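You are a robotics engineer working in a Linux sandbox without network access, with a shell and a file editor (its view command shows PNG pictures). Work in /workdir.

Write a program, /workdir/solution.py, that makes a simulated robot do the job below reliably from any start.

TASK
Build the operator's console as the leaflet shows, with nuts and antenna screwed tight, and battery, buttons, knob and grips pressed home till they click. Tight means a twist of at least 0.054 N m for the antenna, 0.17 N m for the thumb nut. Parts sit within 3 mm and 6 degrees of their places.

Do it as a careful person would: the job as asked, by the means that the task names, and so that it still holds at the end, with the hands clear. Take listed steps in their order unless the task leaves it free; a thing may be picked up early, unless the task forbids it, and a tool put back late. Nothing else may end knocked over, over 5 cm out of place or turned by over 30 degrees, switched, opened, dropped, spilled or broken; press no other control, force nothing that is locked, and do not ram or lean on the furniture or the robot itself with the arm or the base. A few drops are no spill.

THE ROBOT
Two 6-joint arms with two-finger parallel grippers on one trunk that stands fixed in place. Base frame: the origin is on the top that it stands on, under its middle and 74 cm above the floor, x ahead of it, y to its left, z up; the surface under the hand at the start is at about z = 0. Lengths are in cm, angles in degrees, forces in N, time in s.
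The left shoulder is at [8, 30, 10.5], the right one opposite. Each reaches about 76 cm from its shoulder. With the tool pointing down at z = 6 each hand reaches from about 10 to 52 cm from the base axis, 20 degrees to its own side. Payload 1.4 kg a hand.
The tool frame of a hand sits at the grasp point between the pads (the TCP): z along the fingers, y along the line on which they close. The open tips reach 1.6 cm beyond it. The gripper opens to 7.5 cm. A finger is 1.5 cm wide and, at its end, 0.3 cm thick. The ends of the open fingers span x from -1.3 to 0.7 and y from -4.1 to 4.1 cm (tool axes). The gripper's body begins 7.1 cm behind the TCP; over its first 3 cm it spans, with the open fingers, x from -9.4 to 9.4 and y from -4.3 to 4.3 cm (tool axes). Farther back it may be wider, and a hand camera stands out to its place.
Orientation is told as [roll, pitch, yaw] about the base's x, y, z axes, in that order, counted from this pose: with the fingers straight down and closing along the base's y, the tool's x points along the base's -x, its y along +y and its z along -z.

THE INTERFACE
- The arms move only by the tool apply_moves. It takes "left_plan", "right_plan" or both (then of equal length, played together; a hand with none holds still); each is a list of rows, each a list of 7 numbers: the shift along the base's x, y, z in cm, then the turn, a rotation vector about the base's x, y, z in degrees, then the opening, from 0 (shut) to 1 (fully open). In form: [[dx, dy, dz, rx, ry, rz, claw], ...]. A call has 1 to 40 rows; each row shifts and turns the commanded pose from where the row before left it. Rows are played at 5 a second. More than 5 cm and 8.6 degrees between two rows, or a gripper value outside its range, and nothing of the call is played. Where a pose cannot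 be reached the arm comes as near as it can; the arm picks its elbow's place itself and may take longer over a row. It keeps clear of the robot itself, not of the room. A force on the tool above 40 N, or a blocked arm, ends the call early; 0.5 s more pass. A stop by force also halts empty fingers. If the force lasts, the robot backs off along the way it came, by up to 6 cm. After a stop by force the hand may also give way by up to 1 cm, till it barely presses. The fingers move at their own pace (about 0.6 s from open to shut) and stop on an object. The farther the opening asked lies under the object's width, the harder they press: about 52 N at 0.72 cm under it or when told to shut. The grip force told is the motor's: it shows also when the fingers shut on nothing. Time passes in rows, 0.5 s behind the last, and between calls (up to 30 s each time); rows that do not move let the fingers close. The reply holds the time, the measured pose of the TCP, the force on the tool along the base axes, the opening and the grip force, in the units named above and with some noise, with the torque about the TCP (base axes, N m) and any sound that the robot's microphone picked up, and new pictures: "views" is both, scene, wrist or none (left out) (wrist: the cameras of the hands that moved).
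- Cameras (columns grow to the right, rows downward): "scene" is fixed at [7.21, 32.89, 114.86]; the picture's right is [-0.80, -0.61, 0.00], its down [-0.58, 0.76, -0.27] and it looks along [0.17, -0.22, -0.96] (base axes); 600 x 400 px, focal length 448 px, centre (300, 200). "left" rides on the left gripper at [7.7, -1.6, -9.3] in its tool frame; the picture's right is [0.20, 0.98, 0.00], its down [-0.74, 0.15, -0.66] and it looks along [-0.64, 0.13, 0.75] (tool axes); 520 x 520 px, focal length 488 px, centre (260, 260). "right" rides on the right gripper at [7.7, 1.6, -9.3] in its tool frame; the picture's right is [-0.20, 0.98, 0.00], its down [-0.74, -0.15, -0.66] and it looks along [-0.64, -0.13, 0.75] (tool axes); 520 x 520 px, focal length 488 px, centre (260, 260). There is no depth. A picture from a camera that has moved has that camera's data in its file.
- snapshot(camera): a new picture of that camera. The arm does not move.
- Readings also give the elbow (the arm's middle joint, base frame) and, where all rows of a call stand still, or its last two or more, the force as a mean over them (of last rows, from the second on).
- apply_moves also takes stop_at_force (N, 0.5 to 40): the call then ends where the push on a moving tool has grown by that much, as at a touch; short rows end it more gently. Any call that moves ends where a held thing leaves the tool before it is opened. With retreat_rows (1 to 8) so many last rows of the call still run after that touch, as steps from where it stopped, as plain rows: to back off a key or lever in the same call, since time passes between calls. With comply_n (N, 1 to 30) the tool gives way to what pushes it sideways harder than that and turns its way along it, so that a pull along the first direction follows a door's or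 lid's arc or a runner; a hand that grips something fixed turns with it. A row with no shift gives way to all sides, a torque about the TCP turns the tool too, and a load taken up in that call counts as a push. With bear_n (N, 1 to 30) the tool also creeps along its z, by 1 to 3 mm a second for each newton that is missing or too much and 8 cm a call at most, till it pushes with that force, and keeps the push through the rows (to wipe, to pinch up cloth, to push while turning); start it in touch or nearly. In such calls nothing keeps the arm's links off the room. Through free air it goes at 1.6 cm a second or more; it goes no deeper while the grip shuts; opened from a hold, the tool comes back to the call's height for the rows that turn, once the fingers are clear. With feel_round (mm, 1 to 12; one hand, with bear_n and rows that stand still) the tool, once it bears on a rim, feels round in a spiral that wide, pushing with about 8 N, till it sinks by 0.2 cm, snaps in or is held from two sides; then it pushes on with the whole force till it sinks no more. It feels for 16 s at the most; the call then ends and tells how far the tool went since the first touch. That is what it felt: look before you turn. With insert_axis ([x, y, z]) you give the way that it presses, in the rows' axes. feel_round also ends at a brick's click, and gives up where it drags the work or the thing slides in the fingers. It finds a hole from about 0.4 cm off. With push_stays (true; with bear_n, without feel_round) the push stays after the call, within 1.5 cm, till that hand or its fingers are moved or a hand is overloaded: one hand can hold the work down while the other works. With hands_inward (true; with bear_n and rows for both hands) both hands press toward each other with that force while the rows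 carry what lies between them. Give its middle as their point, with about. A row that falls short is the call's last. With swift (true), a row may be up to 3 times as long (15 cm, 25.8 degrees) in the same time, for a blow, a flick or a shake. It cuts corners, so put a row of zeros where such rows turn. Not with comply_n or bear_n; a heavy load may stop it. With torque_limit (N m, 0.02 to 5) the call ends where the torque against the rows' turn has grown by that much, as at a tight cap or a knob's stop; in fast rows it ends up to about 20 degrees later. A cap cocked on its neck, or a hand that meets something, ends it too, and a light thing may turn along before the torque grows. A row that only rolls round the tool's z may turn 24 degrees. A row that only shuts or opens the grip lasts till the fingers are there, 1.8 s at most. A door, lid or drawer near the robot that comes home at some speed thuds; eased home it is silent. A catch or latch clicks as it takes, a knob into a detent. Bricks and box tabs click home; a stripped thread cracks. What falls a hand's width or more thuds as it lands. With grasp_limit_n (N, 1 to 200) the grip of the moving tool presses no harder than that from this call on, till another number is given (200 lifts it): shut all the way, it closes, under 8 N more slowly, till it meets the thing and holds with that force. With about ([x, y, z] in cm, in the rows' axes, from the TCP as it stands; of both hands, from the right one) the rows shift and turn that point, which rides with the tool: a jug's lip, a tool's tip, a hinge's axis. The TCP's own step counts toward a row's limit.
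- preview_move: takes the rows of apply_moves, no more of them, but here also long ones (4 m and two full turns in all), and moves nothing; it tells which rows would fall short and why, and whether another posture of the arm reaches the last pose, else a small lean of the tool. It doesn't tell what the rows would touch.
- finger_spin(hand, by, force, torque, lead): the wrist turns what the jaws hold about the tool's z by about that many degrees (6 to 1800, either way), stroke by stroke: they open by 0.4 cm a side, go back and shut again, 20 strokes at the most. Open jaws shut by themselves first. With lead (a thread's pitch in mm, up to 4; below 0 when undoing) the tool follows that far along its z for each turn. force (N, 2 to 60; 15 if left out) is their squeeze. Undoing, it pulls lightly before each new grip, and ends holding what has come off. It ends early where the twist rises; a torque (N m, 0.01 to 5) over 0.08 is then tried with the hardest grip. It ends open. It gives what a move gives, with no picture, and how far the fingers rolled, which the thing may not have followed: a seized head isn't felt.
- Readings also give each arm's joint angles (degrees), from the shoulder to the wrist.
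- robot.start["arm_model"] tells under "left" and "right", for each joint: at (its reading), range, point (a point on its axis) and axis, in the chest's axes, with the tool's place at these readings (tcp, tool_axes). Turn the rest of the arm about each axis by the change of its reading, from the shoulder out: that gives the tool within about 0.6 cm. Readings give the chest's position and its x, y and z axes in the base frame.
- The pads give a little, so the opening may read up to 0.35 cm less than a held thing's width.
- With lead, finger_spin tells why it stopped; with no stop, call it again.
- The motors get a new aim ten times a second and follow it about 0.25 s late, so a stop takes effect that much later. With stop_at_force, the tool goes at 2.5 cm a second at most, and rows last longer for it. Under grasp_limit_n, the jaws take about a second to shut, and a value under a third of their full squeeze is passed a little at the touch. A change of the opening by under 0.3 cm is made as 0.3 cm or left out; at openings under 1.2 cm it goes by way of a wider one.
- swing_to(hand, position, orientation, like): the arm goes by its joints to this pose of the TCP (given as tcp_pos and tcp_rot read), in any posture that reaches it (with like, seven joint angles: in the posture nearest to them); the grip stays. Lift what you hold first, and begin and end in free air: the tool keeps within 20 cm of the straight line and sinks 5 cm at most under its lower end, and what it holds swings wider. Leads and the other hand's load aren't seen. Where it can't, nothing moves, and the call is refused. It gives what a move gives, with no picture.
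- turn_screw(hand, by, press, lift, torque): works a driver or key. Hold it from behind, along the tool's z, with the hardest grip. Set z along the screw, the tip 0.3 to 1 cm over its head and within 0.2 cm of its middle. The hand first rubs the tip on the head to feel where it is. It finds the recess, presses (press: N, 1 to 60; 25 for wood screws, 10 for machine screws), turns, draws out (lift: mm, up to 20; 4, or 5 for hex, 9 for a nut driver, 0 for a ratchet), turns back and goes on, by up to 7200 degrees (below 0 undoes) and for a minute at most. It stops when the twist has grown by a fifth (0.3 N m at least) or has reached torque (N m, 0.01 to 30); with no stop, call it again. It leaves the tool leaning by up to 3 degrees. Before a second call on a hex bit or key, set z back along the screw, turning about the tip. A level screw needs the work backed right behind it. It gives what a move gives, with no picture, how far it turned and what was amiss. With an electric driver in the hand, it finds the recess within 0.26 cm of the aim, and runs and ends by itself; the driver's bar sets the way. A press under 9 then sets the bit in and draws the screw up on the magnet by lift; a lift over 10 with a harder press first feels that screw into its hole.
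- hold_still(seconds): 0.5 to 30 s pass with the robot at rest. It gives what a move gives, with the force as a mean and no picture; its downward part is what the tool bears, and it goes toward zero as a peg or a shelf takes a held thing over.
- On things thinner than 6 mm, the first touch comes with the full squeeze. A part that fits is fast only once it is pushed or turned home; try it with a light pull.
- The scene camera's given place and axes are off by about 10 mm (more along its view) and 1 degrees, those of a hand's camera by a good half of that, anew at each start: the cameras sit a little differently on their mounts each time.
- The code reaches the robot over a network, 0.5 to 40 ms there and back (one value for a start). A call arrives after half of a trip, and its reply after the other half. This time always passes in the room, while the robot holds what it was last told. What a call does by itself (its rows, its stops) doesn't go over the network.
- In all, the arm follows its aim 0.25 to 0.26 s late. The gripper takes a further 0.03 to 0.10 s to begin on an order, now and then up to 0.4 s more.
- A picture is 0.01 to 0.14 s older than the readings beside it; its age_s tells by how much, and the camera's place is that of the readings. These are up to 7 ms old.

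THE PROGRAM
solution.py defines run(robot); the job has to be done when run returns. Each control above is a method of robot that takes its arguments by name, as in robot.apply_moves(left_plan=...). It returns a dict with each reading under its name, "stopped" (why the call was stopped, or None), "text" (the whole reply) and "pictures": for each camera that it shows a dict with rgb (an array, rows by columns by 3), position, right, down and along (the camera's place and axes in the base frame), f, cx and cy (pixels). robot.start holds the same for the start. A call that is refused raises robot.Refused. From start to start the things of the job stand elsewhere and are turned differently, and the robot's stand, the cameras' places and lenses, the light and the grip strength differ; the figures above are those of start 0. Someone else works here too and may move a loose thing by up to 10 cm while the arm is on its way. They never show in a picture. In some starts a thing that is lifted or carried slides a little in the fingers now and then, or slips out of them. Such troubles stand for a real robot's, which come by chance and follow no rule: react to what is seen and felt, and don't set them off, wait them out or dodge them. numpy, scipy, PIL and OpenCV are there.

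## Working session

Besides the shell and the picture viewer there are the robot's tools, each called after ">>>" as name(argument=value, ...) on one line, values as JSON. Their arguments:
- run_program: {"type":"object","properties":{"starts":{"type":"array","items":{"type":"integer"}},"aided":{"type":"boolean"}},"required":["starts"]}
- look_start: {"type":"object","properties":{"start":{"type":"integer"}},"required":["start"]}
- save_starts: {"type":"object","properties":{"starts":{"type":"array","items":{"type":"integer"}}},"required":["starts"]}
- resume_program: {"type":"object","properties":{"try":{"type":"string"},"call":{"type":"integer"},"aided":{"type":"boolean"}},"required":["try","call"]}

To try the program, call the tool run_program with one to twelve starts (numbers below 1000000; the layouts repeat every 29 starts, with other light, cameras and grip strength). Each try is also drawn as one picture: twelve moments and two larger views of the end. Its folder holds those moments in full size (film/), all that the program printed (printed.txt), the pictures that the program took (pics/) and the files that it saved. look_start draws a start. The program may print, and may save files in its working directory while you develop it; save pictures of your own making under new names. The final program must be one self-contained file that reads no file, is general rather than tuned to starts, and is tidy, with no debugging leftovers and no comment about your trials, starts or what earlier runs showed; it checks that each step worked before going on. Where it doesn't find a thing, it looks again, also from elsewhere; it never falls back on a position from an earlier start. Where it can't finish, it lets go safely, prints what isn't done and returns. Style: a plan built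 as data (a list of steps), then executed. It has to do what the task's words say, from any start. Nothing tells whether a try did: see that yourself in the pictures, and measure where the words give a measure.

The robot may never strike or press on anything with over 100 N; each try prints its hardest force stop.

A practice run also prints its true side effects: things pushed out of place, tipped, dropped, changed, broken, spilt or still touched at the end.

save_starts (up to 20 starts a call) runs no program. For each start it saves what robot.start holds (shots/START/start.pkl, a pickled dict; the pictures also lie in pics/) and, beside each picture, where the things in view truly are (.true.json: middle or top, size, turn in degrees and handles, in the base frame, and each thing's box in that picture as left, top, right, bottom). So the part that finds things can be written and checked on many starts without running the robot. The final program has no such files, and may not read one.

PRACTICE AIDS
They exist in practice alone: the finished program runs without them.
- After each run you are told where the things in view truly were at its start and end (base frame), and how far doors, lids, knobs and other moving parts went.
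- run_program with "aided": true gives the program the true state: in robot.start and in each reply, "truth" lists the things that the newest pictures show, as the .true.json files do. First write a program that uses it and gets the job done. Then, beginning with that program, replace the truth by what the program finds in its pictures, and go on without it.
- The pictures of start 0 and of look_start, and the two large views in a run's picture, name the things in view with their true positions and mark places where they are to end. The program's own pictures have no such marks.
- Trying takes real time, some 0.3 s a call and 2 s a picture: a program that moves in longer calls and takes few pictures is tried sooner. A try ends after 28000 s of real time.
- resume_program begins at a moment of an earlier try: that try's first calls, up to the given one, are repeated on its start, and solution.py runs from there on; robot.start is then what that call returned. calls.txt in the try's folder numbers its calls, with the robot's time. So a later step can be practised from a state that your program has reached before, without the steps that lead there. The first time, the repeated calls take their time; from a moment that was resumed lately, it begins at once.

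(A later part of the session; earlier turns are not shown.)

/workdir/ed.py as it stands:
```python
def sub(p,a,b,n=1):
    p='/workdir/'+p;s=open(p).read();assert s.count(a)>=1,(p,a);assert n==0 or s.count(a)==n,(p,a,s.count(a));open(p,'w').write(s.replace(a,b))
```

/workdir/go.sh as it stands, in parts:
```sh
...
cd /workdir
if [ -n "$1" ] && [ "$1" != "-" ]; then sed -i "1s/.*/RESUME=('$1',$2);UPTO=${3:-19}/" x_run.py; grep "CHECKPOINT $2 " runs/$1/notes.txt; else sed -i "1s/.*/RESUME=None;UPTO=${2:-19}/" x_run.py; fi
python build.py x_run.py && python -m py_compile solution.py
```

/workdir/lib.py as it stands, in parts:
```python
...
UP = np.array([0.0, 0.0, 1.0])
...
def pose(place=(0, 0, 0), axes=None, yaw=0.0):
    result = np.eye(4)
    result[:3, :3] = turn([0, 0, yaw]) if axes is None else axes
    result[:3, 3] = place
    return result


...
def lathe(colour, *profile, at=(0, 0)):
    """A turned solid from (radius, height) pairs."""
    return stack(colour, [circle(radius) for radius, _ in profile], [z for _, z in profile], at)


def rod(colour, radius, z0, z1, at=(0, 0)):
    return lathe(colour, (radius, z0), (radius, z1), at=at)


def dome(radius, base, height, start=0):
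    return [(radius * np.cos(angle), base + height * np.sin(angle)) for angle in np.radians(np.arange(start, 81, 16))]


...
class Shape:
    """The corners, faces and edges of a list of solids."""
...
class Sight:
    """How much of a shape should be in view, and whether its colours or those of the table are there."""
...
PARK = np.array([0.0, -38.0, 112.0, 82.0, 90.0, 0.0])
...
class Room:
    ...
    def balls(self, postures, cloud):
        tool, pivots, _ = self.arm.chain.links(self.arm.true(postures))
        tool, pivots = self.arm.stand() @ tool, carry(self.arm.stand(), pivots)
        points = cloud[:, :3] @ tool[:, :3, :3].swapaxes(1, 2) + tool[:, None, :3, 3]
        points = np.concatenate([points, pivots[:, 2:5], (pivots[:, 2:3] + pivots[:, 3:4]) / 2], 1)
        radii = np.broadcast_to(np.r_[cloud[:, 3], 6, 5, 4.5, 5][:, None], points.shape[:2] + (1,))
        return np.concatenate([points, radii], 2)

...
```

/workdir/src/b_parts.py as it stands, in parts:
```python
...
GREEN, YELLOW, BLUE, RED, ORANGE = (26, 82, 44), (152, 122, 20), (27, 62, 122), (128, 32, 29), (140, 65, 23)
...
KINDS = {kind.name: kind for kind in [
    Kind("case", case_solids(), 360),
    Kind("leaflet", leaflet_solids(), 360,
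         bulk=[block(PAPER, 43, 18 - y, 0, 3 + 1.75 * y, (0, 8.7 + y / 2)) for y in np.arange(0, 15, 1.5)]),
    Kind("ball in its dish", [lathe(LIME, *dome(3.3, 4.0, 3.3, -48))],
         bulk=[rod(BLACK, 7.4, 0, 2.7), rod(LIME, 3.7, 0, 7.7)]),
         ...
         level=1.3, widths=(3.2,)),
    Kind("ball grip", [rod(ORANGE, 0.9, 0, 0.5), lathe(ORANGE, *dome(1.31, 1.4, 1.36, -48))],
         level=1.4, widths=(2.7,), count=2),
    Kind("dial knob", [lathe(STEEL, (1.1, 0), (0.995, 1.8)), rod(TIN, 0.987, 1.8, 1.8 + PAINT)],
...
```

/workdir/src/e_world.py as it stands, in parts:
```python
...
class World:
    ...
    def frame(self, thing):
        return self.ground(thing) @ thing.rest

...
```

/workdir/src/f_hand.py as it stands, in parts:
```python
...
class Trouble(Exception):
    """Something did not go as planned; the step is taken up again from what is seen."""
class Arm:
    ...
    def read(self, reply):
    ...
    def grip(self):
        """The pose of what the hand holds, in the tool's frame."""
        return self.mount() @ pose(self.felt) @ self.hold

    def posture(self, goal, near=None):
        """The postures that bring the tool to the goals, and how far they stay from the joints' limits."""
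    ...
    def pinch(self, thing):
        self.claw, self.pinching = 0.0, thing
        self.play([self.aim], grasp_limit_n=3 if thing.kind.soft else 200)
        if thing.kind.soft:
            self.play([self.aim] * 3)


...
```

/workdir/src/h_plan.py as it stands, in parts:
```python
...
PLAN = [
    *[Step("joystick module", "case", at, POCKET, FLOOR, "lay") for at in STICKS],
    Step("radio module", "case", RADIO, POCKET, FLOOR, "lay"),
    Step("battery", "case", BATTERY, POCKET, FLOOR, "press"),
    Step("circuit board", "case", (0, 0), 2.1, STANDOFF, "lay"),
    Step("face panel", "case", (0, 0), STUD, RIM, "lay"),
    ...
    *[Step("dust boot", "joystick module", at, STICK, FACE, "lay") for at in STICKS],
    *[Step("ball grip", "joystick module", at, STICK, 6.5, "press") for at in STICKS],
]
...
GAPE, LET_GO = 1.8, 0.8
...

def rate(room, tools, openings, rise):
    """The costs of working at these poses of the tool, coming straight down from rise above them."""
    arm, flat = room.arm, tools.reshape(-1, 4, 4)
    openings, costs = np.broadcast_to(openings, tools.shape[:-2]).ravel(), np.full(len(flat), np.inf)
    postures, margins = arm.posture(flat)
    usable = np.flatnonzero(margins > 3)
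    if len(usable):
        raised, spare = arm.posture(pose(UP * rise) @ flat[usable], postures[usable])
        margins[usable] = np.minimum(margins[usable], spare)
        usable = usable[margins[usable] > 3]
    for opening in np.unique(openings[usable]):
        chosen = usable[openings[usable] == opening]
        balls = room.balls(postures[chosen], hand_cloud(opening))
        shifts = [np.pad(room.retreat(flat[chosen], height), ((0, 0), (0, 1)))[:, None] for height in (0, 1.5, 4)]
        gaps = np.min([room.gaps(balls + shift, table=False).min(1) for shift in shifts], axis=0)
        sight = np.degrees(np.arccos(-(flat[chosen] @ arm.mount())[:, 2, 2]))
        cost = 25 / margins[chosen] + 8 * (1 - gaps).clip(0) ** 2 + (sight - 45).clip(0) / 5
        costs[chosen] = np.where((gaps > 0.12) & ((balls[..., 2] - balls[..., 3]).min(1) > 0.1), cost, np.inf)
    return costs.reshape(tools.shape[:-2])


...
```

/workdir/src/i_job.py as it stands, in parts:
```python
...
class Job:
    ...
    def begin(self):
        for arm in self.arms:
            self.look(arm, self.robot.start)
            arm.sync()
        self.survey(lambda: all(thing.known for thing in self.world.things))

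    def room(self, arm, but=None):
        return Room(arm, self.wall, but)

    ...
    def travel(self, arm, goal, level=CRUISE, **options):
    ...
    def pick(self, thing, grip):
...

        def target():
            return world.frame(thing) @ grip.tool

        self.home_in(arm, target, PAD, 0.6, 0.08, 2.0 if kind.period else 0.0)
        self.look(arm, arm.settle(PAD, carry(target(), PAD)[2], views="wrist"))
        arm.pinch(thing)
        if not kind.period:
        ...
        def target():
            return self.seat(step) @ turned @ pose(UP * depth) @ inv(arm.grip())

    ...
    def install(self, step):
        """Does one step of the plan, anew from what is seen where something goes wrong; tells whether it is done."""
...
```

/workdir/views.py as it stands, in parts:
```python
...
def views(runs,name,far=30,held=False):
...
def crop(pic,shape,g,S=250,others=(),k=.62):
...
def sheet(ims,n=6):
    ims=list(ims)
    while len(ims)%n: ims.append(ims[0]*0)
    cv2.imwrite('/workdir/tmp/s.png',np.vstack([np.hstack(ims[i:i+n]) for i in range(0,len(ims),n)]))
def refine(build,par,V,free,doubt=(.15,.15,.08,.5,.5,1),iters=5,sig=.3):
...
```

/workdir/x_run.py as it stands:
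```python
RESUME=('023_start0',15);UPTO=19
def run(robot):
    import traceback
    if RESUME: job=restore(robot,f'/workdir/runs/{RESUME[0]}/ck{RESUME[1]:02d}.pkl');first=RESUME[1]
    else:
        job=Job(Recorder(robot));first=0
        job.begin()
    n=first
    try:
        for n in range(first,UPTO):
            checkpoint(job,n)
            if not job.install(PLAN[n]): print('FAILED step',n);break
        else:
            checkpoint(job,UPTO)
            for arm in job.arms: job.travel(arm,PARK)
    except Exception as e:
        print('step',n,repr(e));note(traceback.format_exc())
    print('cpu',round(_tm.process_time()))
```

View /workdir/runs/028_start0/film.png

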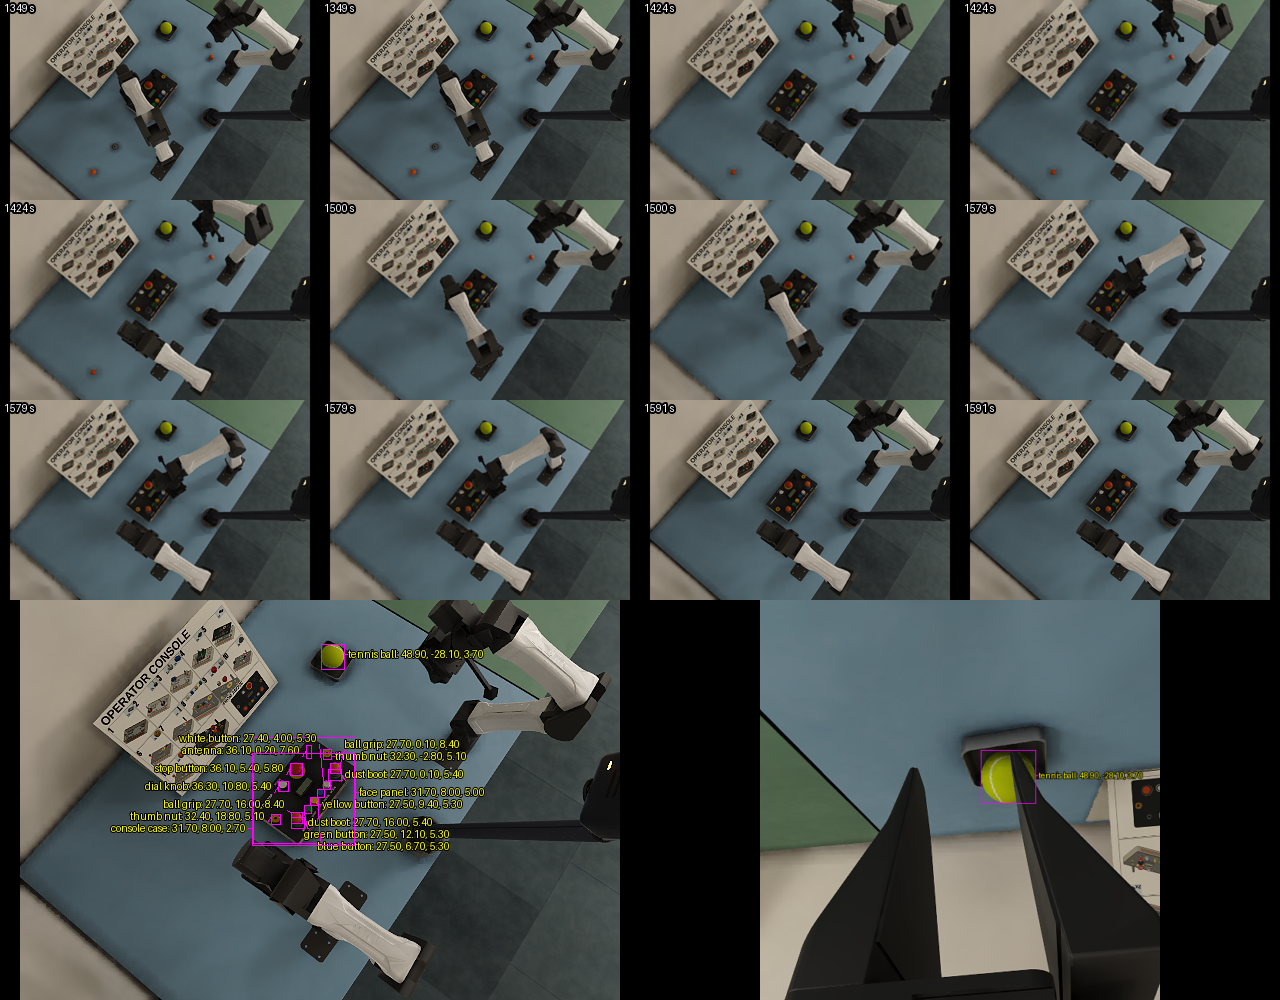

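```bash
cd /workdir; cat > t37.py <<'E'
from views import *
name='ball grip'
V=[(v[2],v[3],()) for v in views(['028_start0'],name,24) if v[4] is None and Sight(v[2],KINDS[name].shape,v[3]).share>.9]
print([round(v[1][2,3]) for v in V])
def ball(p): return [rod(ORANGE,p['n'],0,p['m']),lathe(ORANGE,*dome(p['r'],p['c'],p['h'],-48))]
p,T=refine(ball,dict(n=.9,m=.5,r=1.31,c=1.4,h=1.36),V,['n','r','c','h'],doubt=(.1,.1,.05,.3,.3,1))
ims=[crop(v[0],Shape(ball(p)),t) for v,t in list(zip(V,T))[::max(1,len(V)//6)][:6]]
H=[v for v in views(['028_start0'],name,24,True)]
ims+=[crop(v[2],KINDS[name].shape,v[3]) for v in H[::max(1,len(H)//6)][:6]]
sheet(ims)
E
NOTES=/dev/null python t37.py; sed -n '/^\[93[3-9] /,/^\[953 /p' runs/028_start0/notes.txt | grep "home\|trim\|settle" | sed 's/  */ /g' | tr '\n' ' ' | cut -c1-1500
```

```text
[19, 15, 15, 15, 15, 15, 20, 15, 15, 15, 15]
score [0.74 0.76 0.78 0.93] 11 n=0.895±0.03, r=1.326±0.01, c=1.434±0.04, h=1.420±0.02
[934 1469s] home 6.46 over 6.73 tilt 10.68 [936 1471s] home 2.33 over 0.79 tilt 0.70 [936 1471s] trim [-1.01 -2.1 -0. ] [937 1473s] trim [-3.16 0.75 -0. ] [938 1474s] trim [-1.93 1.8 -0. ] [939 1476s] trim [-1.33 1.51 -0. ] [941 1478s] home 1.49 over 0.69 tilt 1.43 [941 1478s] trim [-1.11 1. -0. ] [942 1479s] trim [-0.74 0.54 0. ] [943 1481s] trim [-0.59 0.92 0. ] [944 1482s] trim [-1.01 0.9 0. ] [946 1484s] home 1.11 over 0.73 tilt 1.29 [946 1484s] trim [-1.11 0.04 -0. ] [947 1485s] trim [-0.65 -0.58 0. ] [948 1487s] trim [-1.28 -1.14 0. ] [949 1488s] trim [-0.14 -0.17 0. ] [950 1488s] home 0.41 over 0.73 tilt 1.14 [951 1490s] settle -0.04 
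```

View /workdir/tmp/s.png

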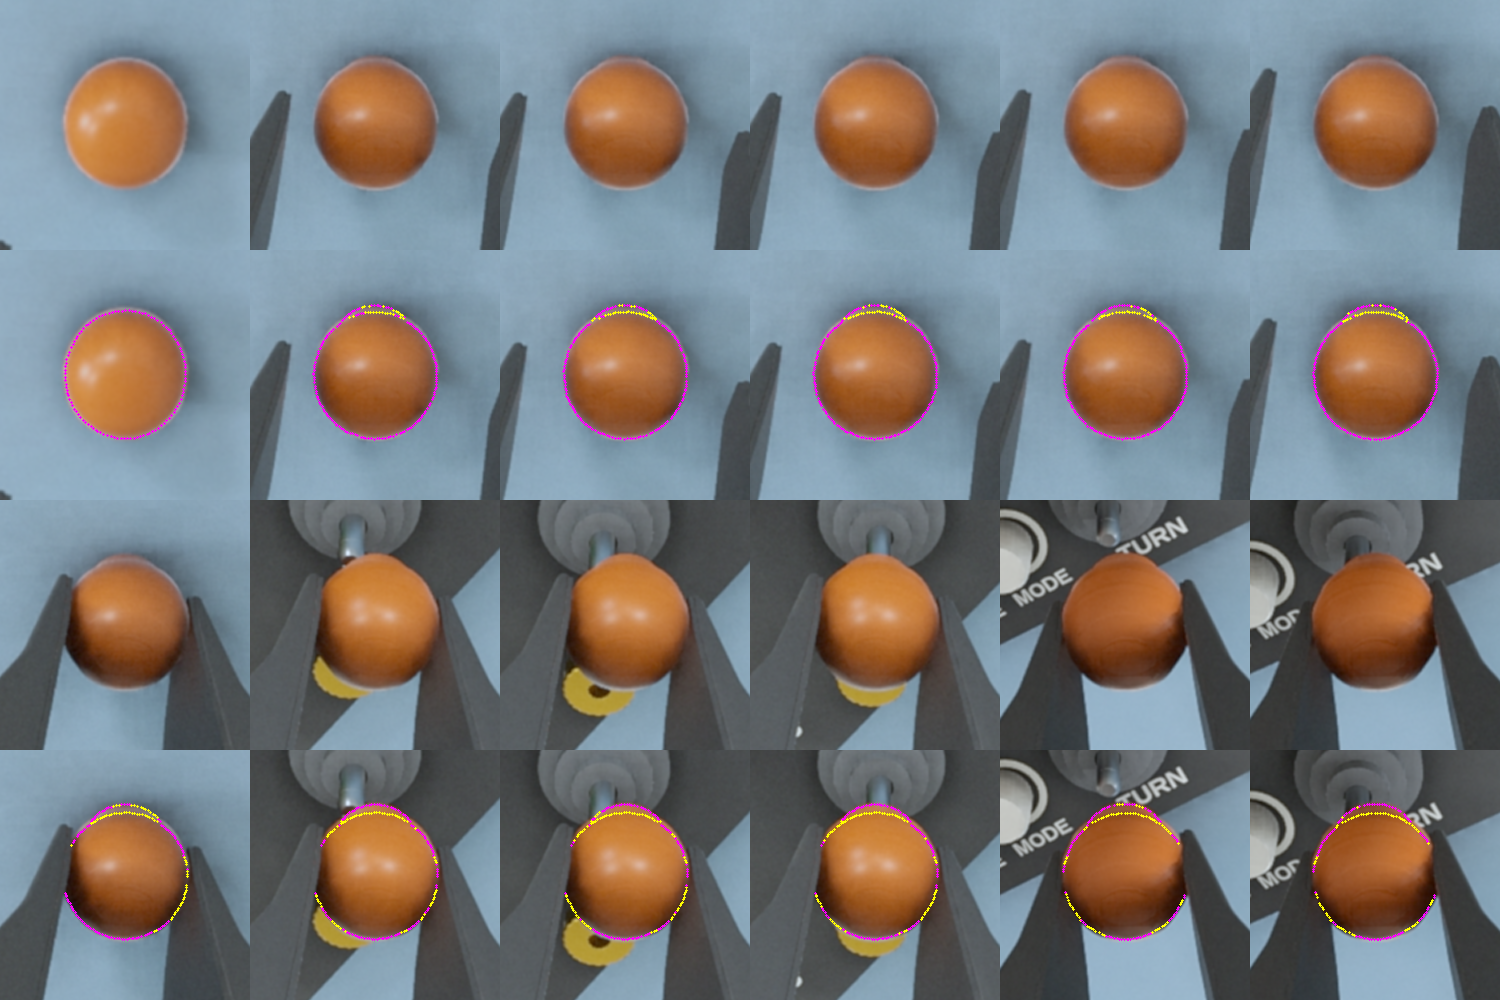

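```bash
cd /workdir; python - <<'E'
from ed import sub
sub('src/b_parts.py','''[rod(ORANGE, 0.9, 0, 0.5), lathe(ORANGE, *dome(1.31, 1.4, 1.36, -48))],
         level=1.4''','''[lathe(ORANGE, (0.82, 0), *dome(1.34, 1.38, 1.36, -32))], level=1.4''')
sub('src/h_plan.py','STICK, 6.5, "press"','STICK, 7.0, "press"')
sub('src/f_hand.py','grasp_limit_n=3 if','grasp_limit_n=7 if')
sub('src/i_job.py','''        def target():
            return world.frame(thing) @ grip.tool

''','''        def target():
            return world.frame(thing) @ grip.tool

        if np.isinf(rate(self.room(arm, thing), target(), grip.width + GAPE, 1.5, 0.0)):
            raise Trouble(f"something is in the way of the {kind.name}")
''')
sub('src/h_plan.py','def rate(room, tools, openings, rise):','def rate(room, tools, openings, rise, spare=0.12):')
sub('src/h_plan.py','''        raised, spare = arm.posture(pose(UP * rise) @ flat[usable], postures[usable])
        margins[usable] = np.minimum(margins[usable], spare)
        usable = usable[margins[usable] > 3]''','''        margins[usable] = np.minimum(margins[usable], arm.posture(pose(UP * rise) @ flat[usable], postures[usable])[1])
        usable = usable[margins[usable] > least]''')
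sub('src/h_plan.py','''    usable = np.flatnonzero(margins > 3)
    if len(usable):
        margins''','''    least = 1.5 + 12 * spare
    usable = np.flatnonzero(margins > least)
    if len(usable):
        margins''')
sub('src/h_plan.py','''(gaps > 0.12) & ((balls[..., 2] - balls[..., 3]).min(1) > 0.1)''','''np.minimum(gaps, (balls[..., 2] - balls[..., 3]).min(1)) > spare''')
sub('src/i_job.py','grip.width + GAPE, 1.5, 0.0))','grip.width + GAPE, 1.5, -0.1))')
open('src/i_job.py','a').write('''

def run(robot):
    job, undone = Job(robot), list(PLAN)
    job.begin()
    while undone and job.install(undone[0]):
        undone.pop(0)
    for arm in job.arms:
        with suppress(Trouble, robot.Refused):
            job.travel(arm, PARK)
    print("Not done: " + ", ".join(step.part for step in undone) if undone else "The console is built.")
''')
s=open('x_run.py').read()
s=s.replace("""if not job.install(PLAN[n]): print('FAILED step',n);break""","""if not job.install(PLAN[n]):
                print('FAILED step',n)
                if n<=5: break""")
open('x_run.py','w').write(s)
E
./go.sh - 19
```

```text
(no output)
```

>>> run_program(starts=[1,2,3,4,5,6,7,8,9,10,11,12], aided=true)

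```text
start 1: the program ran to its end; ended at 1085 s after 485 calls; force stops 0; side effects: none; picture: runs/029_start1/film.png
truly, at the start (base frame, cm): circuit board middle [33.3, -39.6, 2.1], turned -67.0 degrees; face panel middle [44.3, 20.6, 1.0], turned -85.0 degrees; radio module middle [43.6, -11.7, 2.3], turned -140.0 degrees; joystick module middle [31.0, 15.0, 3.6], turned 50.0 degrees; dust boot middle [14.8, -17.2, 1.0], turned -149.0 degrees; joystick module middle [12.3, -10.6, 3.6], turned -162.0 degrees; dust boot middle [50.7, -18.8, 1.0], turned 156.0 degrees; battery middle [19.3, 14.8, 1.2], turned 48.0 degrees; antenna middle [50.6, -42.2, 3.1], turned -110.0 degrees; ball grip middle [14.3, 26.8, 1.4], turned -102.0 degrees; thumb nut middle [32.1, 30.8, 0.8], turned -39.0 degrees; ball grip middle [35.3, -56.2, 1.4], turned 130.0 degrees; thumb nut middle [12.5, -48.7, 0.8], turned -42.0 degrees; green button middle [51.7, -61.2, 0.7], turned -153.0 degrees; yellow button middle [31.0, 20.3, 0.7], turned 178.0 degrees; blue button middle [19.6, -43.3, 0.7], turned -123.0 degrees
truly, at the end (base frame, cm): circuit board middle [31.5, -12.0, 3.3], turned -90.0 degrees; face panel middle [18.5, 0.2, 3.3], turned -119.0 degrees; radio module middle [35.9, -19.8, 3.0], turned -90.0 degrees; joystick module middle [27.5, -20.0, 4.3], turned 0.0 degrees; dust boot middle [14.8, -17.2, 1.0], turned -149.0 degrees; joystick module middle [27.5, -4.0, 4.3], turned 180.0 degrees; dust boot middle [50.7, -18.8, 1.0], turned 156.0 degrees; battery middle [35.7, -4.0, 1.9], turned -90.0 degrees; antenna middle [50.6, -42.2, 3.1], turned -110.0 degrees; ball grip middle [14.3, 26.8, 1.4], turned -102.0 degrees; thumb nut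 middle [32.1, 30.8, 0.8], turned -39.0 degrees; ball grip middle [35.3, -56.2, 1.4], turned 130.0 degrees; thumb nut middle [12.5, -48.7, 0.8], turned -42.0 degrees; green button middle [51.7, -61.2, 0.7], turned -153.0 degrees; yellow button middle [31.0, 20.3, 0.7], turned 178.0 degrees; dial knob middle [25.8, 21.8, 0.9], turned -163.0 degrees
FAILED step 5
cpu 150

start 2: the program ran to its end; ended at 2567 s after 1607 calls; force stops 1, the hardest at 40 N; side effects: none; picture: runs/029_start2/film.png
truly, at the start (base frame, cm): circuit board middle [44.8, -34.6, 2.1], turned -178.0 degrees; face panel middle [39.9, 17.9, 1.0], turned -91.0 degrees; radio module middle [46.9, -11.4, 2.3], turned 149.0 degrees; joystick module middle [17.7, 3.5, 3.6], turned 87.0 degrees; dust boot middle [27.0, 16.9, 1.0], turned 179.0 degrees; joystick module middle [11.7, -14.4, 3.6], turned 76.0 degrees; dust boot middle [15.4, -44.0, 1.0], turned -16.0 degrees; battery middle [49.0, -5.1, 1.2], turned -34.0 degrees; antenna middle [30.3, -54.1, 3.1], turned -51.0 degrees; ball grip middle [10.0, 15.2, 1.4], turned 27.0 degrees; thumb nut middle [20.5, -17.5, 0.8], turned 102.0 degrees; thumb nut middle [41.5, -45.7, 0.8], turned 85.0 degrees; green button middle [32.5, -30.1, 0.7], turned 108.0 degrees; yellow button middle [27.8, 4.4, 0.7], turned -60.0 degrees; blue button middle [49.6, -19.3, 0.7], turned -1.0 degrees; white button middle [20.3, -4.4, 0.7], turned -31.0 degrees
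truly, at the end (base frame, cm): circuit board middle [31.7, -12.1, 3.3], turned -90.0 degrees; face panel middle [31.6, -12.0, 5.0], turned -90.0 degrees; radio module middle [36.0, -19.8, 3.0], turned 90.0 degrees; joystick module middle [27.7, -20.1, 4.3], turned 90.0 degrees; dust boot middle [27.5, -4.1, 5.4], turned 165.0 degrees; antenna middle [36.0, -19.8, 7.6], turned -8.0 degrees; ball grip middle [27.5, -4.1, 8.4], turned -39.0 degrees; thumb nut middle [32.3, -22.9, 5.1], turned 49.0 degrees; ball grip middle [27.7, -20.1, 8.4], turned 118.0 degrees; thumb nut middle [32.2, -1.3, 5.1], turned -22.0 degrees; green button middle [27.3, -8.1, 5.3], turned 113.0 degrees; yellow button middle [27.4, -10.8, 5.3], turned -87.0 degrees; blue button middle [27.4, -13.5, 5.3], turned 12.0 degrees; white button middle [27.4, -16.2, 5.3], turned -95.0 degrees; dial knob middle [34.3, -7.7, 5.5], turned 139.0 degrees; stop button middle [36.1, -14.7, 5.8], turned 61.0 degrees
FAILED step 14
FAILED step 16
cpu 200

start 3: the program ran to its end; ended at 463 s after 591 calls; force stops 0; side effects: none; picture: runs/029_start3/film.png
truly, at the start (base frame, cm): circuit board middle [47.7, -34.7, 2.1], turned -102.0 degrees; face panel middle [57.4, 24.9, 1.0], turned 19.0 degrees; radio module middle [45.8, -9.6, 2.3], turned 56.0 degrees; joystick module middle [30.3, 18.0, 3.6], turned 24.0 degrees; dust boot middle [49.9, -2.4, 1.0], turned 6.0 degrees; joystick module middle [12.4, -49.5, 3.6], turned 110.0 degrees; dust boot middle [16.7, -17.3, 1.0], turned -115.0 degrees; battery middle [10.5, 2.3, 1.2], turned -177.0 degrees; antenna middle [42.1, -49.1, 3.1], turned -115.0 degrees; ball grip middle [22.7, 21.8, 1.4], turned -12.0 degrees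; thumb nut middle [17.5, -6.1, 0.8], turned -4.0 degrees; ball grip middle [44.9, -58.5, 1.4], turned 9.0 degrees; thumb nut middle [53.0, -22.7, 0.8], turned 166.0 degrees; yellow button middle [44.9, 1.9, 0.7], turned 97.0 degrees; blue button middle [29.7, -38.8, 0.7], turned 28.0 degrees; white button middle [36.6, 10.8, 0.7], turned 41.0 degrees
truly, at the end (base frame, cm): circuit board middle [47.7, -34.7, 2.1], turned -102.0 degrees; face panel middle [57.4, 24.9, 1.0], turned 19.0 degrees; radio module middle [45.8, -9.6, 2.3], turned 56.0 degrees; joystick module middle [18.0, -0.1, 3.6], turned -30.0 degrees; dust boot middle [49.9, -2.4, 1.0], turned 6.0 degrees; joystick module middle [27.5, -4.0, 4.3], turned -180.0 degrees; dust boot middle [16.7, -17.3, 1.0], turned -115.0 degrees; battery middle [10.5, 2.3, 1.2], turned -177.0 degrees; antenna middle [42.1, -49.1, 3.1], turned -115.0 degrees; ball grip middle [22.7, 21.8, 1.4], turned -12.0 degrees; thumb nut middle [17.5, -6.1, 0.8], turned -4.0 degrees; ball grip middle [44.9, -58.5, 1.4], turned 9.0 degrees; thumb nut middle [53.0, -22.7, 0.8], turned 166.0 degrees; green button middle [14.7, -30.9, 0.7], turned -49.0 degrees; yellow button middle [44.9, 1.9, 0.7], turned 97.0 degrees; blue button middle [29.7, -38.8, 0.7], turned 28.0 degrees
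FAILED step 1
cpu 78

start 4: the program ran to its end; ended at 1806 s after 1196 calls; force stops 0; side effects: none; picture: runs/029_start4/film.png
truly, at the start (base frame, cm): circuit board middle [48.1, -26.0, 2.1], turned -68.0 degrees; face panel middle [46.7, 25.9, 1.0], turned -95.0 degrees; radio module middle [52.6, 6.9, 2.3], turned -101.0 degrees; dust boot middle [17.4, 20.3, 1.0], turned -105.0 degrees; joystick module middle [47.1, -1.9, 3.6], turned 27.0 degrees; dust boot middle [22.8, -51.4, 1.0], turned -90.0 degrees; battery middle [42.5, -11.6, 1.2], turned -100.0 degrees; antenna middle [39.5, -38.3, 3.1], turned -103.0 degrees; ball grip middle [10.7, 16.7, 1.4], turned -177.0 degrees; thumb nut middle [29.9, 25.8, 0.8], turned 19.0 degrees; ball grip middle [10.8, -16.7, 1.4], turned 10.0 degrees; thumb nut middle [18.6, 0.2, 0.8], turned -55.0 degrees; green button middle [34.1, -21.8, 0.7], turned 77.0 degrees; yellow button middle [20.7, 25.7, 0.7], turned 92.0 degrees; blue button middle [27.1, -54.7, 0.7], turned 163.0 degrees; white button middle [29.5, 38.4, 0.7], turned -122.0 degrees
truly, at the end (base frame, cm): face panel middle [31.7, -2.1, 5.0], turned -90.0 degrees; dust boot middle [27.5, 6.0, 5.4], turned 48.0 degrees; dust boot middle [27.5, -10.1, 5.4], turned 168.0 degrees; antenna middle [36.0, -9.8, 7.6], turned 137.0 degrees; ball grip middle [27.5, 6.0, 8.4], turned -40.0 degrees; thumb nut middle [32.2, 8.8, 5.1], turned 18.0 degrees; ball grip middle [27.6, -10.0, 8.4], turned 46.0 degrees; thumb nut middle [32.2, -12.8, 5.1], turned -94.0 degrees; green button middle [27.3, 2.0, 5.3], turned 92.0 degrees; yellow button middle [27.3, -0.7, 5.3], turned -77.0 degrees; blue button middle [27.3, -3.4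, 5.3], turned -111.0 degrees; white button middle [27.3, -6.1, 5.3], turned 23.0 degrees; dial knob middle [36.1, 0.8, 5.4], turned 60.0 degrees; stop button middle [36.0, -4.6, 5.8], turned 162.0 degrees; console case middle [31.6, -2.0, 2.7], turned -90.0 degrees; tennis ball middle [50.3, -44.4, 3.7], turned 61.0 degrees
cpu 134

start 5: the program ran to its end; ended at 2117 s after 1436 calls; force stops 0; side effects: none; picture: runs/029_start5/film.png
truly, at the start (base frame, cm): circuit board middle [38.7, -10.1, 2.1], turned 1.0 degrees; face panel middle [43.7, 46.6, 1.0], turned -88.0 degrees; radio module middle [25.2, -1.4, 2.3], turned -1.0 degrees; joystick module middle [18.0, 33.7, 3.6], turned 86.0 degrees; dust boot middle [14.6, 51.1, 1.0], turned -55.0 degrees; joystick module middle [47.8, -0.1, 3.6], turned 161.0 degrees; dust boot middle [19.4, -24.6, 1.0], turned 129.0 degrees; battery middle [48.5, 17.3, 1.2], turned -3.0 degrees; antenna middle [53.3, -10.4, 3.1], turned -106.0 degrees; ball grip middle [44.8, 30.0, 1.4], turned 172.0 degrees; thumb nut middle [17.0, 40.0, 0.8], turned -82.0 degrees; ball grip middle [32.6, 1.9, 1.4], turned -7.0 degrees; thumb nut middle [13.1, -15.8, 0.8], turned 115.0 degrees; green button middle [31.0, -26.9, 0.7], turned 8.0 degrees; yellow button middle [32.1, 42.9, 0.7], turned -86.0 degrees; blue button middle [48.0, 8.0, 0.7], turned 180.0 degrees
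truly, at the end (base frame, cm): face panel middle [31.5, 18.0, 5.0], turned -90.0 degrees; radio module middle [35.9, 10.3, 3.0], turned 89.0 degrees; dust boot middle [27.4, 26.1, 5.4], turned -35.0 degrees; dust boot middle [27.5, 10.1, 5.4], turned -158.0 degrees; antenna middle [35.9, 10.3, 7.6], turned -47.0 degrees; ball grip middle [27.5, 26.1, 8.4], turned -108.0 degrees; thumb nut middle [32.1, 28.9, 5.1], turned -127.0 degrees; ball grip middle [27.5, 10.0, 8.4], turned 1.0 degrees; thumb nut middle [32.1, 7.3, 5.1], turned -113.0 degrees; green button middle [27.2, 22.1, 5.3], turned 138.0 degrees; yellow button middle [27.2, 19.4, 5.3], turned -81.0 degrees; blue button middle [27.2, 16.7, 5.3], turned -152.0 degrees; white button middle [27.2, 14.0, 5.3], turned -123.0 degrees; dial knob middle [36.0, 20.8, 5.4], turned -171.0 degrees; stop button middle [35.9, 15.4, 5.8], turned -59.0 degrees; console case middle [31.5, 18.1, 2.7], turned -90.0 degrees
cpu 150

start 6: the program ran to its end; ended at 943 s after 436 calls; force stops 0; side effects: none; picture: runs/029_start6/film.png
truly, at the start (base frame, cm): circuit board middle [47.1, -13.8, 2.1], turned -104.0 degrees; face panel middle [56.7, 44.3, 1.0], turned -163.0 degrees; radio module middle [51.9, 3.7, 2.3], turned -137.0 degrees; joystick module middle [47.9, 17.3, 3.6], turned -58.0 degrees; dust boot middle [31.5, 36.9, 1.0], turned -4.0 degrees; dust boot middle [19.1, -30.6, 1.0], turned 77.0 degrees; battery middle [16.4, 14.2, 1.2], turned 45.0 degrees; antenna middle [48.8, -31.5, 3.1], turned -105.0 degrees; thumb nut middle [16.2, 32.2, 0.8], turned -100.0 degrees; ball grip middle [31.7, -28.3, 1.4], turned -15.0 degrees; thumb nut middle [22.3, -13.8, 0.8],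 turned -132.0 degrees; green button middle [51.8, -4.0, 0.7], turned -64.0 degrees; yellow button middle [50.7, 30.7, 0.7], turned -119.0 degrees; blue button middle [14.8, -7.7, 0.7], turned -152.0 degrees; white button middle [35.0, 30.4, 0.7], turned -11.0 degrees; dial knob middle [22.9, 39.8, 0.9], turned 110.0 degrees
truly, at the end (base frame, cm): circuit board middle [31.5, 8.0, 3.3], turned -90.0 degrees; face panel middle [39.6, 36.4, 2.1], turned -151.0 degrees; radio module middle [35.9, 0.2, 3.0], turned -90.0 degrees; joystick module middle [27.5, 16.0, 4.3], turned -90.0 degrees; joystick module middle [27.5, 0.0, 4.3], turned -90.0 degrees; battery middle [35.7, 16.0, 1.9], turned -90.0 degrees; antenna middle [48.8, -31.5, 3.1], turned -105.0 degrees; ball grip middle [23.5, 44.8, 1.4], turned -39.0 degrees; thumb nut middle [16.2, 32.2, 0.8], turned -100.0 degrees; thumb nut middle [22.3, -13.8, 0.8], turned -132.0 degrees; green button middle [51.8, -4.0, 0.7], turned -64.0 degrees; yellow button middle [50.7, 30.7, 0.7], turned -119.0 degrees; blue button middle [14.8, -7.7, 0.7], turned -152.0 degrees; dial knob middle [22.9, 39.8, 0.9], turned 110.0 degrees; stop button middle [27.2, -10.5, 1.2], turned 177.0 degrees; tennis ball middle [58.7, -30.0, 3.7], turned 101.0 degrees
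FAILED step 5
cpu 137

start 7: the program ran to its end; ended at 4562 s after 2965 calls; force stops 12, the hardest at 40 N; side effects: none; picture: runs/029_start7/film.png
truly, at the start (base frame, cm): circuit board middle [31.1, -39.8, 2.1], turned 4.0 degrees; face panel middle [45.2, 17.2, 1.0], turned -86.0 degrees; radio module middle [42.3, -29.5, 2.3], turned -42.0 degrees; joystick module middle [19.5, 14.4, 3.6], turned 158.0 degrees; dust boot middle [18.6, -4.0, 1.0], turned -45.0 degrees; joystick module middle [44.5, -38.0, 3.6], turned 18.0 degrees; dust boot middle [46.6, -12.6, 1.0], turned 141.0 degrees; battery middle [48.8, -0.8, 1.2], turned 128.0 degrees; antenna middle [40.2, -53.0, 3.1], turned -80.0 degrees; ball grip middle [9.4, 15.1, 1.4], turned 142.0 degrees; thumb nut middle [23.8, 5.0, 0.8], turned -33.0 degrees; ball grip middle [20.8, -53.3, 1.4], turned 179.0 degrees; thumb nut middle [51.5, -20.1, 0.8], turned 5.0 degrees; green button middle [12.6, -39.1, 0.7], turned -142.0 degrees; yellow button middle [31.7, 27.3, 0.7], turned 150.0 degrees; blue button middle [39.4, -60.5, 0.7], turned 145.0 degrees
truly, at the end (base frame, cm): face panel middle [31.3, -12.4, 5.4], turned -92.0 degrees; radio module middle [35.3, -20.4, 3.0], turned -93.0 degrees; dust boot middle [27.7, -4.2, 5.5], turned 103.0 degrees; dust boot middle [27.1, -20.6, 6.1], turned 9.0 degrees; antenna middle [41.7, -24.5, 3.1], turned -112.0 degrees; ball grip middle [21.2, -0.1, 1.3], turned -78.0 degrees; thumb nut middle [32.4, -1.6, 5.2], turned -83.0 degrees; ball grip middle [27.7, -4.2, 8.4], turned 5.0 degrees; thumb nut middle [38.9, -30.3, 0.8], turned -100.0 degrees; yellow button middle [27.0, -10.8, 5.5], turned 32.0 degrees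; blue button middle [26.9, -13.5, 5.6], turned -126.0 degrees; white button middle [26.8, -16.2, 5.7], turned -89.0 degrees; dial knob middle [35.9, -9.8, 5.6], turned -120.0 degrees; stop button middle [35.6, -15.1, 6.2], turned 99.0 degrees; console case middle [31.3, -12.4, 2.7], turned -93.0 degrees
FAILED step 7
FAILED step 8
FAILED step 9
FAILED step 10
FAILED step 11
FAILED step 12
FAILED step 13
FAILED step 14
FAILED step 18
cpu 513

start 8: the program ran to its end; ended at 1706 s after 1105 calls; force stops 0; side effects: none; picture: runs/029_start8/film.png
truly, at the start (base frame, cm): circuit board middle [44.9, -24.9, 2.1], turned -61.0 degrees; face panel middle [46.9, 25.0, 1.0], turned -87.0 degrees; radio module middle [46.6, -12.1, 2.3], turned 51.0 degrees; joystick module middle [29.7, 13.9, 3.6], turned -95.0 degrees; dust boot middle [15.5, 7.5, 1.0], turned 176.0 degrees; joystick module middle [11.1, -6.9, 3.6], turned -74.0 degrees; dust boot middle [28.0, -28.5, 1.0], turned 164.0 degrees; battery middle [18.5, -4.4, 1.2], turned -159.0 degrees; antenna middle [39.0, -37.6, 3.1], turned -53.0 degrees; ball grip middle [7.0, 15.3, 1.4], turned 25.0 degrees; thumb nut middle [17.5, 13.8, 0.8], turned 43.0 degrees; thumb nut middle [14.2, -17.8, 0.8], turned -111.0 degrees; green button middle [22.0, -29.8, 0.7], turned 157.0 degrees; blue button middle [43.7, -3.8, 0.7], turned -51.0 degrees; white button middle [27.1, 22.9, 0.7], turned -171.0 degrees; dial knob middle [27.5, 29.5, 0.9], turned 117.0 degrees
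truly, at the end (base frame, cm): face panel middle [31.7, -1.9, 5.0], turned -90.0 degrees; radio module middle [36.1, -9.7, 3.0], turned 89.0 degrees; dust boot middle [27.6, 6.0, 5.4], turned 18.0 degrees; dust boot middle [27.7, -10.0, 5.4], turned -16.0 degrees; antenna middle [36.1, -9.7, 7.6], turned -174.0 degrees; ball grip middle [27.6, 6.0, 8.4], turned 22.0 degrees; thumb nut middle [32.2, 8.8, 5.1], turned 137.0 degrees; ball grip middle [27.7, -10.0, 8.4], turned -10.0 degrees; thumb nut middle [32.4, -12.8, 5.1], turned 7.0 degrees; green button middle [27.4, 2.0, 5.3], turned 46.0 degrees; yellow button middle [27.4, -0.7, 5.3], turned -155.0 degrees; blue button middle [27.4, -3.4, 5.3], turned 108.0 degrees; white button middle [27.4, -6.1, 5.3], turned 54.0 degrees; dial knob middle [36.2, 0.8, 5.4], turned -26.0 degrees; stop button middle [36.1, -4.6, 5.8], turned -6.0 degrees; console case middle [31.7, -2.0, 2.7], turned -90.0 degrees
cpu 120

start 9: the program ran to its end; ended at 1882 s after 1346 calls; force stops 0; side effects: none; picture: runs/029_start9/film.png
truly, at the start (base frame, cm): circuit board middle [46.9, -21.5, 2.1], turned 55.0 degrees; face panel middle [45.0, 33.7, 1.0], turned -80.0 degrees; joystick module middle [49.9, 0.0, 3.6], turned -96.0 degrees; dust boot middle [20.3, 6.4, 1.0], turned -110.0 degrees; joystick module middle [14.1, 0.8, 3.6], turned 95.0 degrees; dust boot middle [18.5, -28.1, 1.0], turned 44.0 degrees; battery middle [50.8, -6.1, 1.2], turned 57.0 degrees; antenna middle [32.2, -39.3, 3.1], turned -96.0 degrees; ball grip middle [15.0, 15.9, 1.4], turned -51.0 degrees; thumb nut middle [25.5, 34.9, 0.8], turned -170.0 degrees; ball grip middle [8.5, -12.9, 1.4], turned 51.0 degrees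; thumb nut middle [7.7, -5.4, 0.8], turned 57.0 degrees; green button middle [35.0, -19.6, 0.7], turned 115.0 degrees; yellow button middle [7.9, 17.6, 0.7], turned -93.0 degrees; blue button middle [45.1, -1.8, 0.7], turned -166.0 degrees; dial knob middle [25.3, 30.8, 0.9], turned 95.0 degrees
truly, at the end (base frame, cm): circuit board middle [31.6, 3.1, 3.3], turned -90.0 degrees; face panel middle [31.6, 3.0, 5.0], turned -91.0 degrees; joystick module middle [27.5, -4.8, 4.3], turned 180.0 degrees; dust boot middle [27.7, 11.1, 5.4], turned 84.0 degrees; dust boot middle [27.5, -4.9, 5.4], turned -87.0 degrees; antenna middle [36.0, -4.7, 7.6], turned -23.0 degrees; ball grip middle [27.7, 11.2, 8.4], turned -80.0 degrees; thumb nut middle [32.3, 13.9, 5.1], turned -171.0 degrees; ball grip middle [27.5, -4.8, 8.4], turned 69.0 degrees; thumb nut middle [32.1, -7.7, 5.1], turned -174.0 degrees; green button middle [27.3, 7.2, 5.3], turned -10.0 degrees; blue button middle [27.3, 1.8, 5.3], turned 21.0 degrees; white button middle [27.3, -0.9, 5.3], turned 112.0 degrees; dial knob middle [36.1, 5.9, 5.4], turned 167.0 degrees; stop button middle [36.0, 0.5, 5.8], turned -89.0 degrees; console case middle [31.6, 3.1, 2.7], turned -90.0 degrees
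FAILED step 10
cpu 159

start 10: the program ran to its end; ended at 1669 s after 1103 calls; force stops 0; side effects: none; picture: runs/029_start10/film.png
truly, at the start (base frame, cm): circuit board middle [42.4, -20.7, 2.1], turned -90.0 degrees; face panel middle [45.9, 38.6, 1.0], turned -93.0 degrees; radio module middle [46.8, 4.0, 2.3], turned -12.0 degrees; joystick module middle [18.1, 12.6, 3.6], turned -170.0 degrees; joystick module middle [50.4, -7.5, 3.6], turned 147.0 degrees; dust boot middle [14.7, -8.6, 1.0], turned 164.0 degrees; battery middle [46.8, 10.2, 1.2], turned 73.0 degrees; antenna middle [30.9, -36.2, 3.1], turned -98.0 degrees; ball grip middle [19.2, 32.0, 1.4], turned -137.0 degrees; thumb nut middle [16.5, 23.6, 0.8], turned -58.0 degrees; ball grip middle [18.4, -1.4, 1.4], turned -179.0 degrees; thumb nut middle [14.3, 7.4, 0.8], turned -152.0 degrees; green button middle [35.0, -12.6, 0.7], turned -67.0 degrees; yellow button middle [53.5, 17.4, 0.7], turned -33.0 degrees; blue button middle [22.0, -24.3, 0.7], turned -179.0 degrees; white button middle [29.7, 24.9, 0.7], turned -86.0 degrees
truly, at the end (base frame, cm): face panel middle [31.6, 7.9, 5.0], turned -90.0 degrees; dust boot middle [27.6, 15.9, 5.4], turned 35.0 degrees; joystick module middle [27.6, 0.0, 4.3], turned 90.0 degrees; dust boot middle [27.6, 0.0, 5.4], turned 118.0 degrees; antenna middle [36.0, 0.2, 7.6], turned 159.0 degrees; ball grip middle [27.6, 15.9, 8.4], turned 120.0 degrees; thumb nut middle [32.2, -2.8, 5.1], turned -59.0 degrees; ball grip middle [27.6, 0.0, 8.4], turned 51.0 degrees; thumb nut middle [32.2, 18.8, 5.1], turned 57.0 degrees; green button middle [27.3, 12.0, 5.3], turned -68.0 degrees; yellow button middle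 [27.3, 9.3, 5.3], turned 109.0 degrees; blue button middle [27.3, 6.6, 5.3], turned 71.0 degrees; white button middle [27.3, 3.9, 5.3], turned 81.0 degrees; dial knob middle [36.1, 10.8, 5.4], turned 57.0 degrees; stop button middle [36.0, 5.4, 5.8], turned 62.0 degrees; console case middle [31.6, 8.0, 2.7], turned -90.0 degrees
cpu 124

start 11: the program ran to its end; ended at 1606 s after 1172 calls; force stops 0; side effects: none; picture: runs/029_start11/film.png
truly, at the start (base frame, cm): circuit board middle [40.0, -19.2, 2.1], turned 83.0 degrees; face panel middle [47.9, 41.2, 1.0], turned -132.0 degrees; radio module middle [47.3, -5.9, 2.3], turned 153.0 degrees; joystick module middle [15.7, 35.4, 3.6], turned -174.0 degrees; dust boot middle [46.9, 21.2, 1.0], turned 143.0 degrees; dust boot middle [12.3, -23.5, 1.0], turned -81.0 degrees; battery middle [40.9, 8.6, 1.2], turned 178.0 degrees; antenna middle [28.1, -36.2, 3.1], turned -107.0 degrees; thumb nut middle [2.9, 17.3, 0.8], turned 128.0 degrees; ball grip middle [33.1, -41.8, 1.4], turned 8.0 degrees; thumb nut middle [28.1, -23.2, 0.8], turned 10.0 degrees; green button middle [29.5, -17.1, 0.7], turned -161.0 degrees; yellow button middle [30.5, 19.5, 0.7], turned 86.0 degrees; blue button middle [14.9, -32.7, 0.7], turned 23.0 degrees; white button middle [15.6, 42.7, 0.7], turned -172.0 degrees; dial knob middle [28.3, 23.8, 0.9], turned 96.0 degrees
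truly, at the end (base frame, cm): circuit board middle [26.4, 3.0, 3.3], turned -90.0 degrees; face panel middle [26.5, 3.0, 5.0], turned -90.0 degrees; joystick module middle [22.5, -4.9, 4.3], turned 0.0 degrees; dust boot middle [22.3, 11.0, 5.4], turned 59.0 degrees; dust boot middle [12.3, -23.5, 1.0], turned -81.0 degrees; antenna middle [30.9, -4.7, 7.6], turned 92.0 degrees; ball grip middle [22.4, 11.1, 8.4], turned -152.0 degrees; thumb nut middle [2.9, 17.3, 0.8], turned 128.0 degrees; ball grip middle [22.5, -4.9, 8.4], turned -161.0 degrees; thumb nut middle [27.0, 13.9, 5.1], turned 150.0 degrees; green button middle [22.1, 7.1, 5.3], turned -149.0 degrees; yellow button middle [22.1, 4.4, 5.3], turned -74.0 degrees; blue button middle [14.9, -32.7, 0.7], turned 23.0 degrees; white button middle [22.1, -1.0, 5.3], turned 23.0 degrees; dial knob middle [30.9, 5.9, 5.4], turned 18.0 degrees; stop button middle [30.8, 0.5, 5.8], turned -63.0 degrees
FAILED step 7
FAILED step 11
FAILED step 16
cpu 157

start 12: the program ran to its end; ended at 1730 s after 1171 calls; force stops 0; side effects: none; picture: runs/029_start12/film.png
truly, at the start (base frame, cm): circuit board middle [45.3, -14.7, 2.1], turned -102.0 degrees; face panel middle [45.6, 40.7, 1.0], turned -84.0 degrees; radio module middle [50.1, 5.3, 2.3], turned 169.0 degrees; joystick module middle [16.2, 31.7, 3.6], turned 119.0 degrees; dust boot middle [31.2, 37.7, 1.0], turned -24.0 degrees; joystick module middle [29.5, -35.2, 3.6], turned 137.0 degrees; dust boot middle [44.3, 11.4, 1.0], turned -103.0 degrees; battery middle [15.5, 9.3, 1.2], turned -83.0 degrees; antenna middle [38.9, -31.2, 3.1], turned -69.0 degrees; ball grip middle [14.2, 25.8, 1.4], turned -79.0 degrees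; thumb nut middle [30.9, 56.8, 0.8], turned 16.0 degrees; ball grip middle [33.6, -17.7, 1.4], turned -153.0 degrees; green button middle [45.1, 6.6, 0.7], turned 166.0 degrees; yellow button middle [20.0, 17.6, 0.7], turned -89.0 degrees; blue button middle [31.9, -11.7, 0.7], turned -94.0 degrees; white button middle [25.0, 24.7, 0.7], turned -173.0 degrees
truly, at the end (base frame, cm): face panel middle [31.5, 8.1, 5.0], turned -90.0 degrees; dust boot middle [27.7, 16.0, 5.4], turned -103.0 degrees; dust boot middle [27.5, 0.0, 5.4], turned -127.0 degrees; antenna middle [35.9, 0.2, 7.6], turned 7.0 degrees; ball grip middle [27.5, 0.1, 8.4], turned 159.0 degrees; thumb nut middle [32.3, 18.8, 5.1], turned 96.0 degrees; ball grip middle [27.7, 16.1, 8.4], turned 21.0 degrees; thumb nut middle [32.1, -2.8, 5.1], turned -99.0 degrees; green button middle [27.3, 12.1, 5.3], turned 149.0 degrees; yellow button middle [27.2, 9.4, 5.3], turned -134.0 degrees; blue button middle [27.2, 6.7, 5.3], turned -56.0 degrees; white button middle [27.2, 4.0, 5.3], turned 94.0 degrees; dial knob middle [36.1, 10.8, 5.4], turned 76.0 degrees; stop button middle [35.9, 5.4, 5.8], turned -22.0 degrees; console case middle [31.6, 8.0, 2.7], turned -90.0 degrees; tennis ball middle [50.4, -28.3, 3.7], turned 87.0 degrees
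cpu 135
```

```bash
cd /workdir; for r in runs/029_start*; do echo "== $r $(grep -c DONE $r/notes.txt) done"; grep -E "TROUBLE|Error" $r/notes.txt | sed 's/TROUBLE //' | cut -c1-90 | head -12; done
```

```text
== runs/029_start1 5 done
[48 101s] the joystick module is not where it was
[191 312s] the hand cannot get there with this grip
[208 328s] the face panel is not where it was
[277 514s] the face panel is nowhere to be seen
[348 709s] the face panel is nowhere to be seen
[415 890s] the face panel is nowhere to be seen
[485 1085s] the face panel is nowhere to be seen
== runs/029_start10 19 done
== runs/029_start11 16 done
[296 409s] no grip suits the thumb nut
[389 466s] no grip suits the thumb nut
[461 550s] the arm cannot get there
[702 993s] the arm cannot get there
[717 996s] the arm cannot get there
[732 999s] the arm cannot get there
[747 1002s] the arm cannot get there
[762 1005s] the arm cannot get there
[777 1009s] the arm cannot get there
[928 1238s] the fingers have not taken the yellow button properly
[960 1279s] no grip suits the blue button
[960 1279s] no grip suits the blue button
== runs/029_start12 19 done
[60 113s] there is no free way for the arm
[1100 1654s] the arm cannot get there
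== runs/029_start2 17 done
[844 1341s] the yellow button does not click
[858 1363s] the fingers have not taken the yellow button properly
[1124 1723s] the fingers have not taken the dial knob properly
[1247 1881s] the dial knob does not click
[1250 1889s] the dial knob is not where it was
[1283 1989s] the dial knob is not where it was
[1315 2086s] the dial knob is not where it was
[1390 2313s] the dial knob is nowhere to be seen
[1403 2333s] the fingers have not taken the dust boot properly
[1465 2437s] no grip suits the dust boot
[1465 2437s] no grip suits the dust boot
[1465 2437s] no grip suits the dust boot
== runs/029_start3 1 done
[132 162s] no grip suits the joystick module
[222 219s] no grip suits the joystick module
[310 277s] no grip suits the joystick module
[410 345s] no grip suits the joystick module
[499 401s] no grip suits the joystick module
[590 461s] no grip suits the joystick module
== runs/029_start4 19 done
[117 199s] the radio module is not where it was
== runs/029_start5 19 done
[826 1211s] the thumb nut does not get tight
== runs/029_start6 5 done
[181 282s] the face panel is not where it was
[204 323s] the face panel is not where it was
[265 486s] the face panel is not where it was
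[328 654s] the face panel is not where it was
[363 750s] the face panel is not where it was
[436 943s] the face panel is nowhere to be seen
== runs/029_start7 10 done
[449 720s] the thumb nut does not go in
[509 810s] the thumb nut does not go in
[574 900s] the thumb nut does not go in
[649 1002s] the thumb nut does not go in
[732 1115s] the thumb nut does not go in
[861 1289s] the thumb nut does not go in
[1034 1525s] the antenna does not go in
[1241 1824s] the antenna does not go in
[1290 1893s] the fingers have not taken the antenna properly
[1485 2169s] the antenna does not go in
[1536 2244s] the fingers have not taken the antenna properly
[1772 2571s] the antenna does not go in
== runs/029_start8 19 done
[947 1474s] the dial knob does not click
== runs/029_start9 18 done
[55 117s] the joystick module is not where it was
[929 1406s] no grip suits the yellow button
[950 1406s] no grip suits the yellow button
[971 1406s] no grip suits the yellow button
[992 1406s] no grip suits the yellow button
[1013 1406s] no grip suits the yellow button
[1034 1406s] no grip suits the yellow button
[1196 1650s] the part has moved in the fingers
[1247 1736s] the arm cannot get there
```

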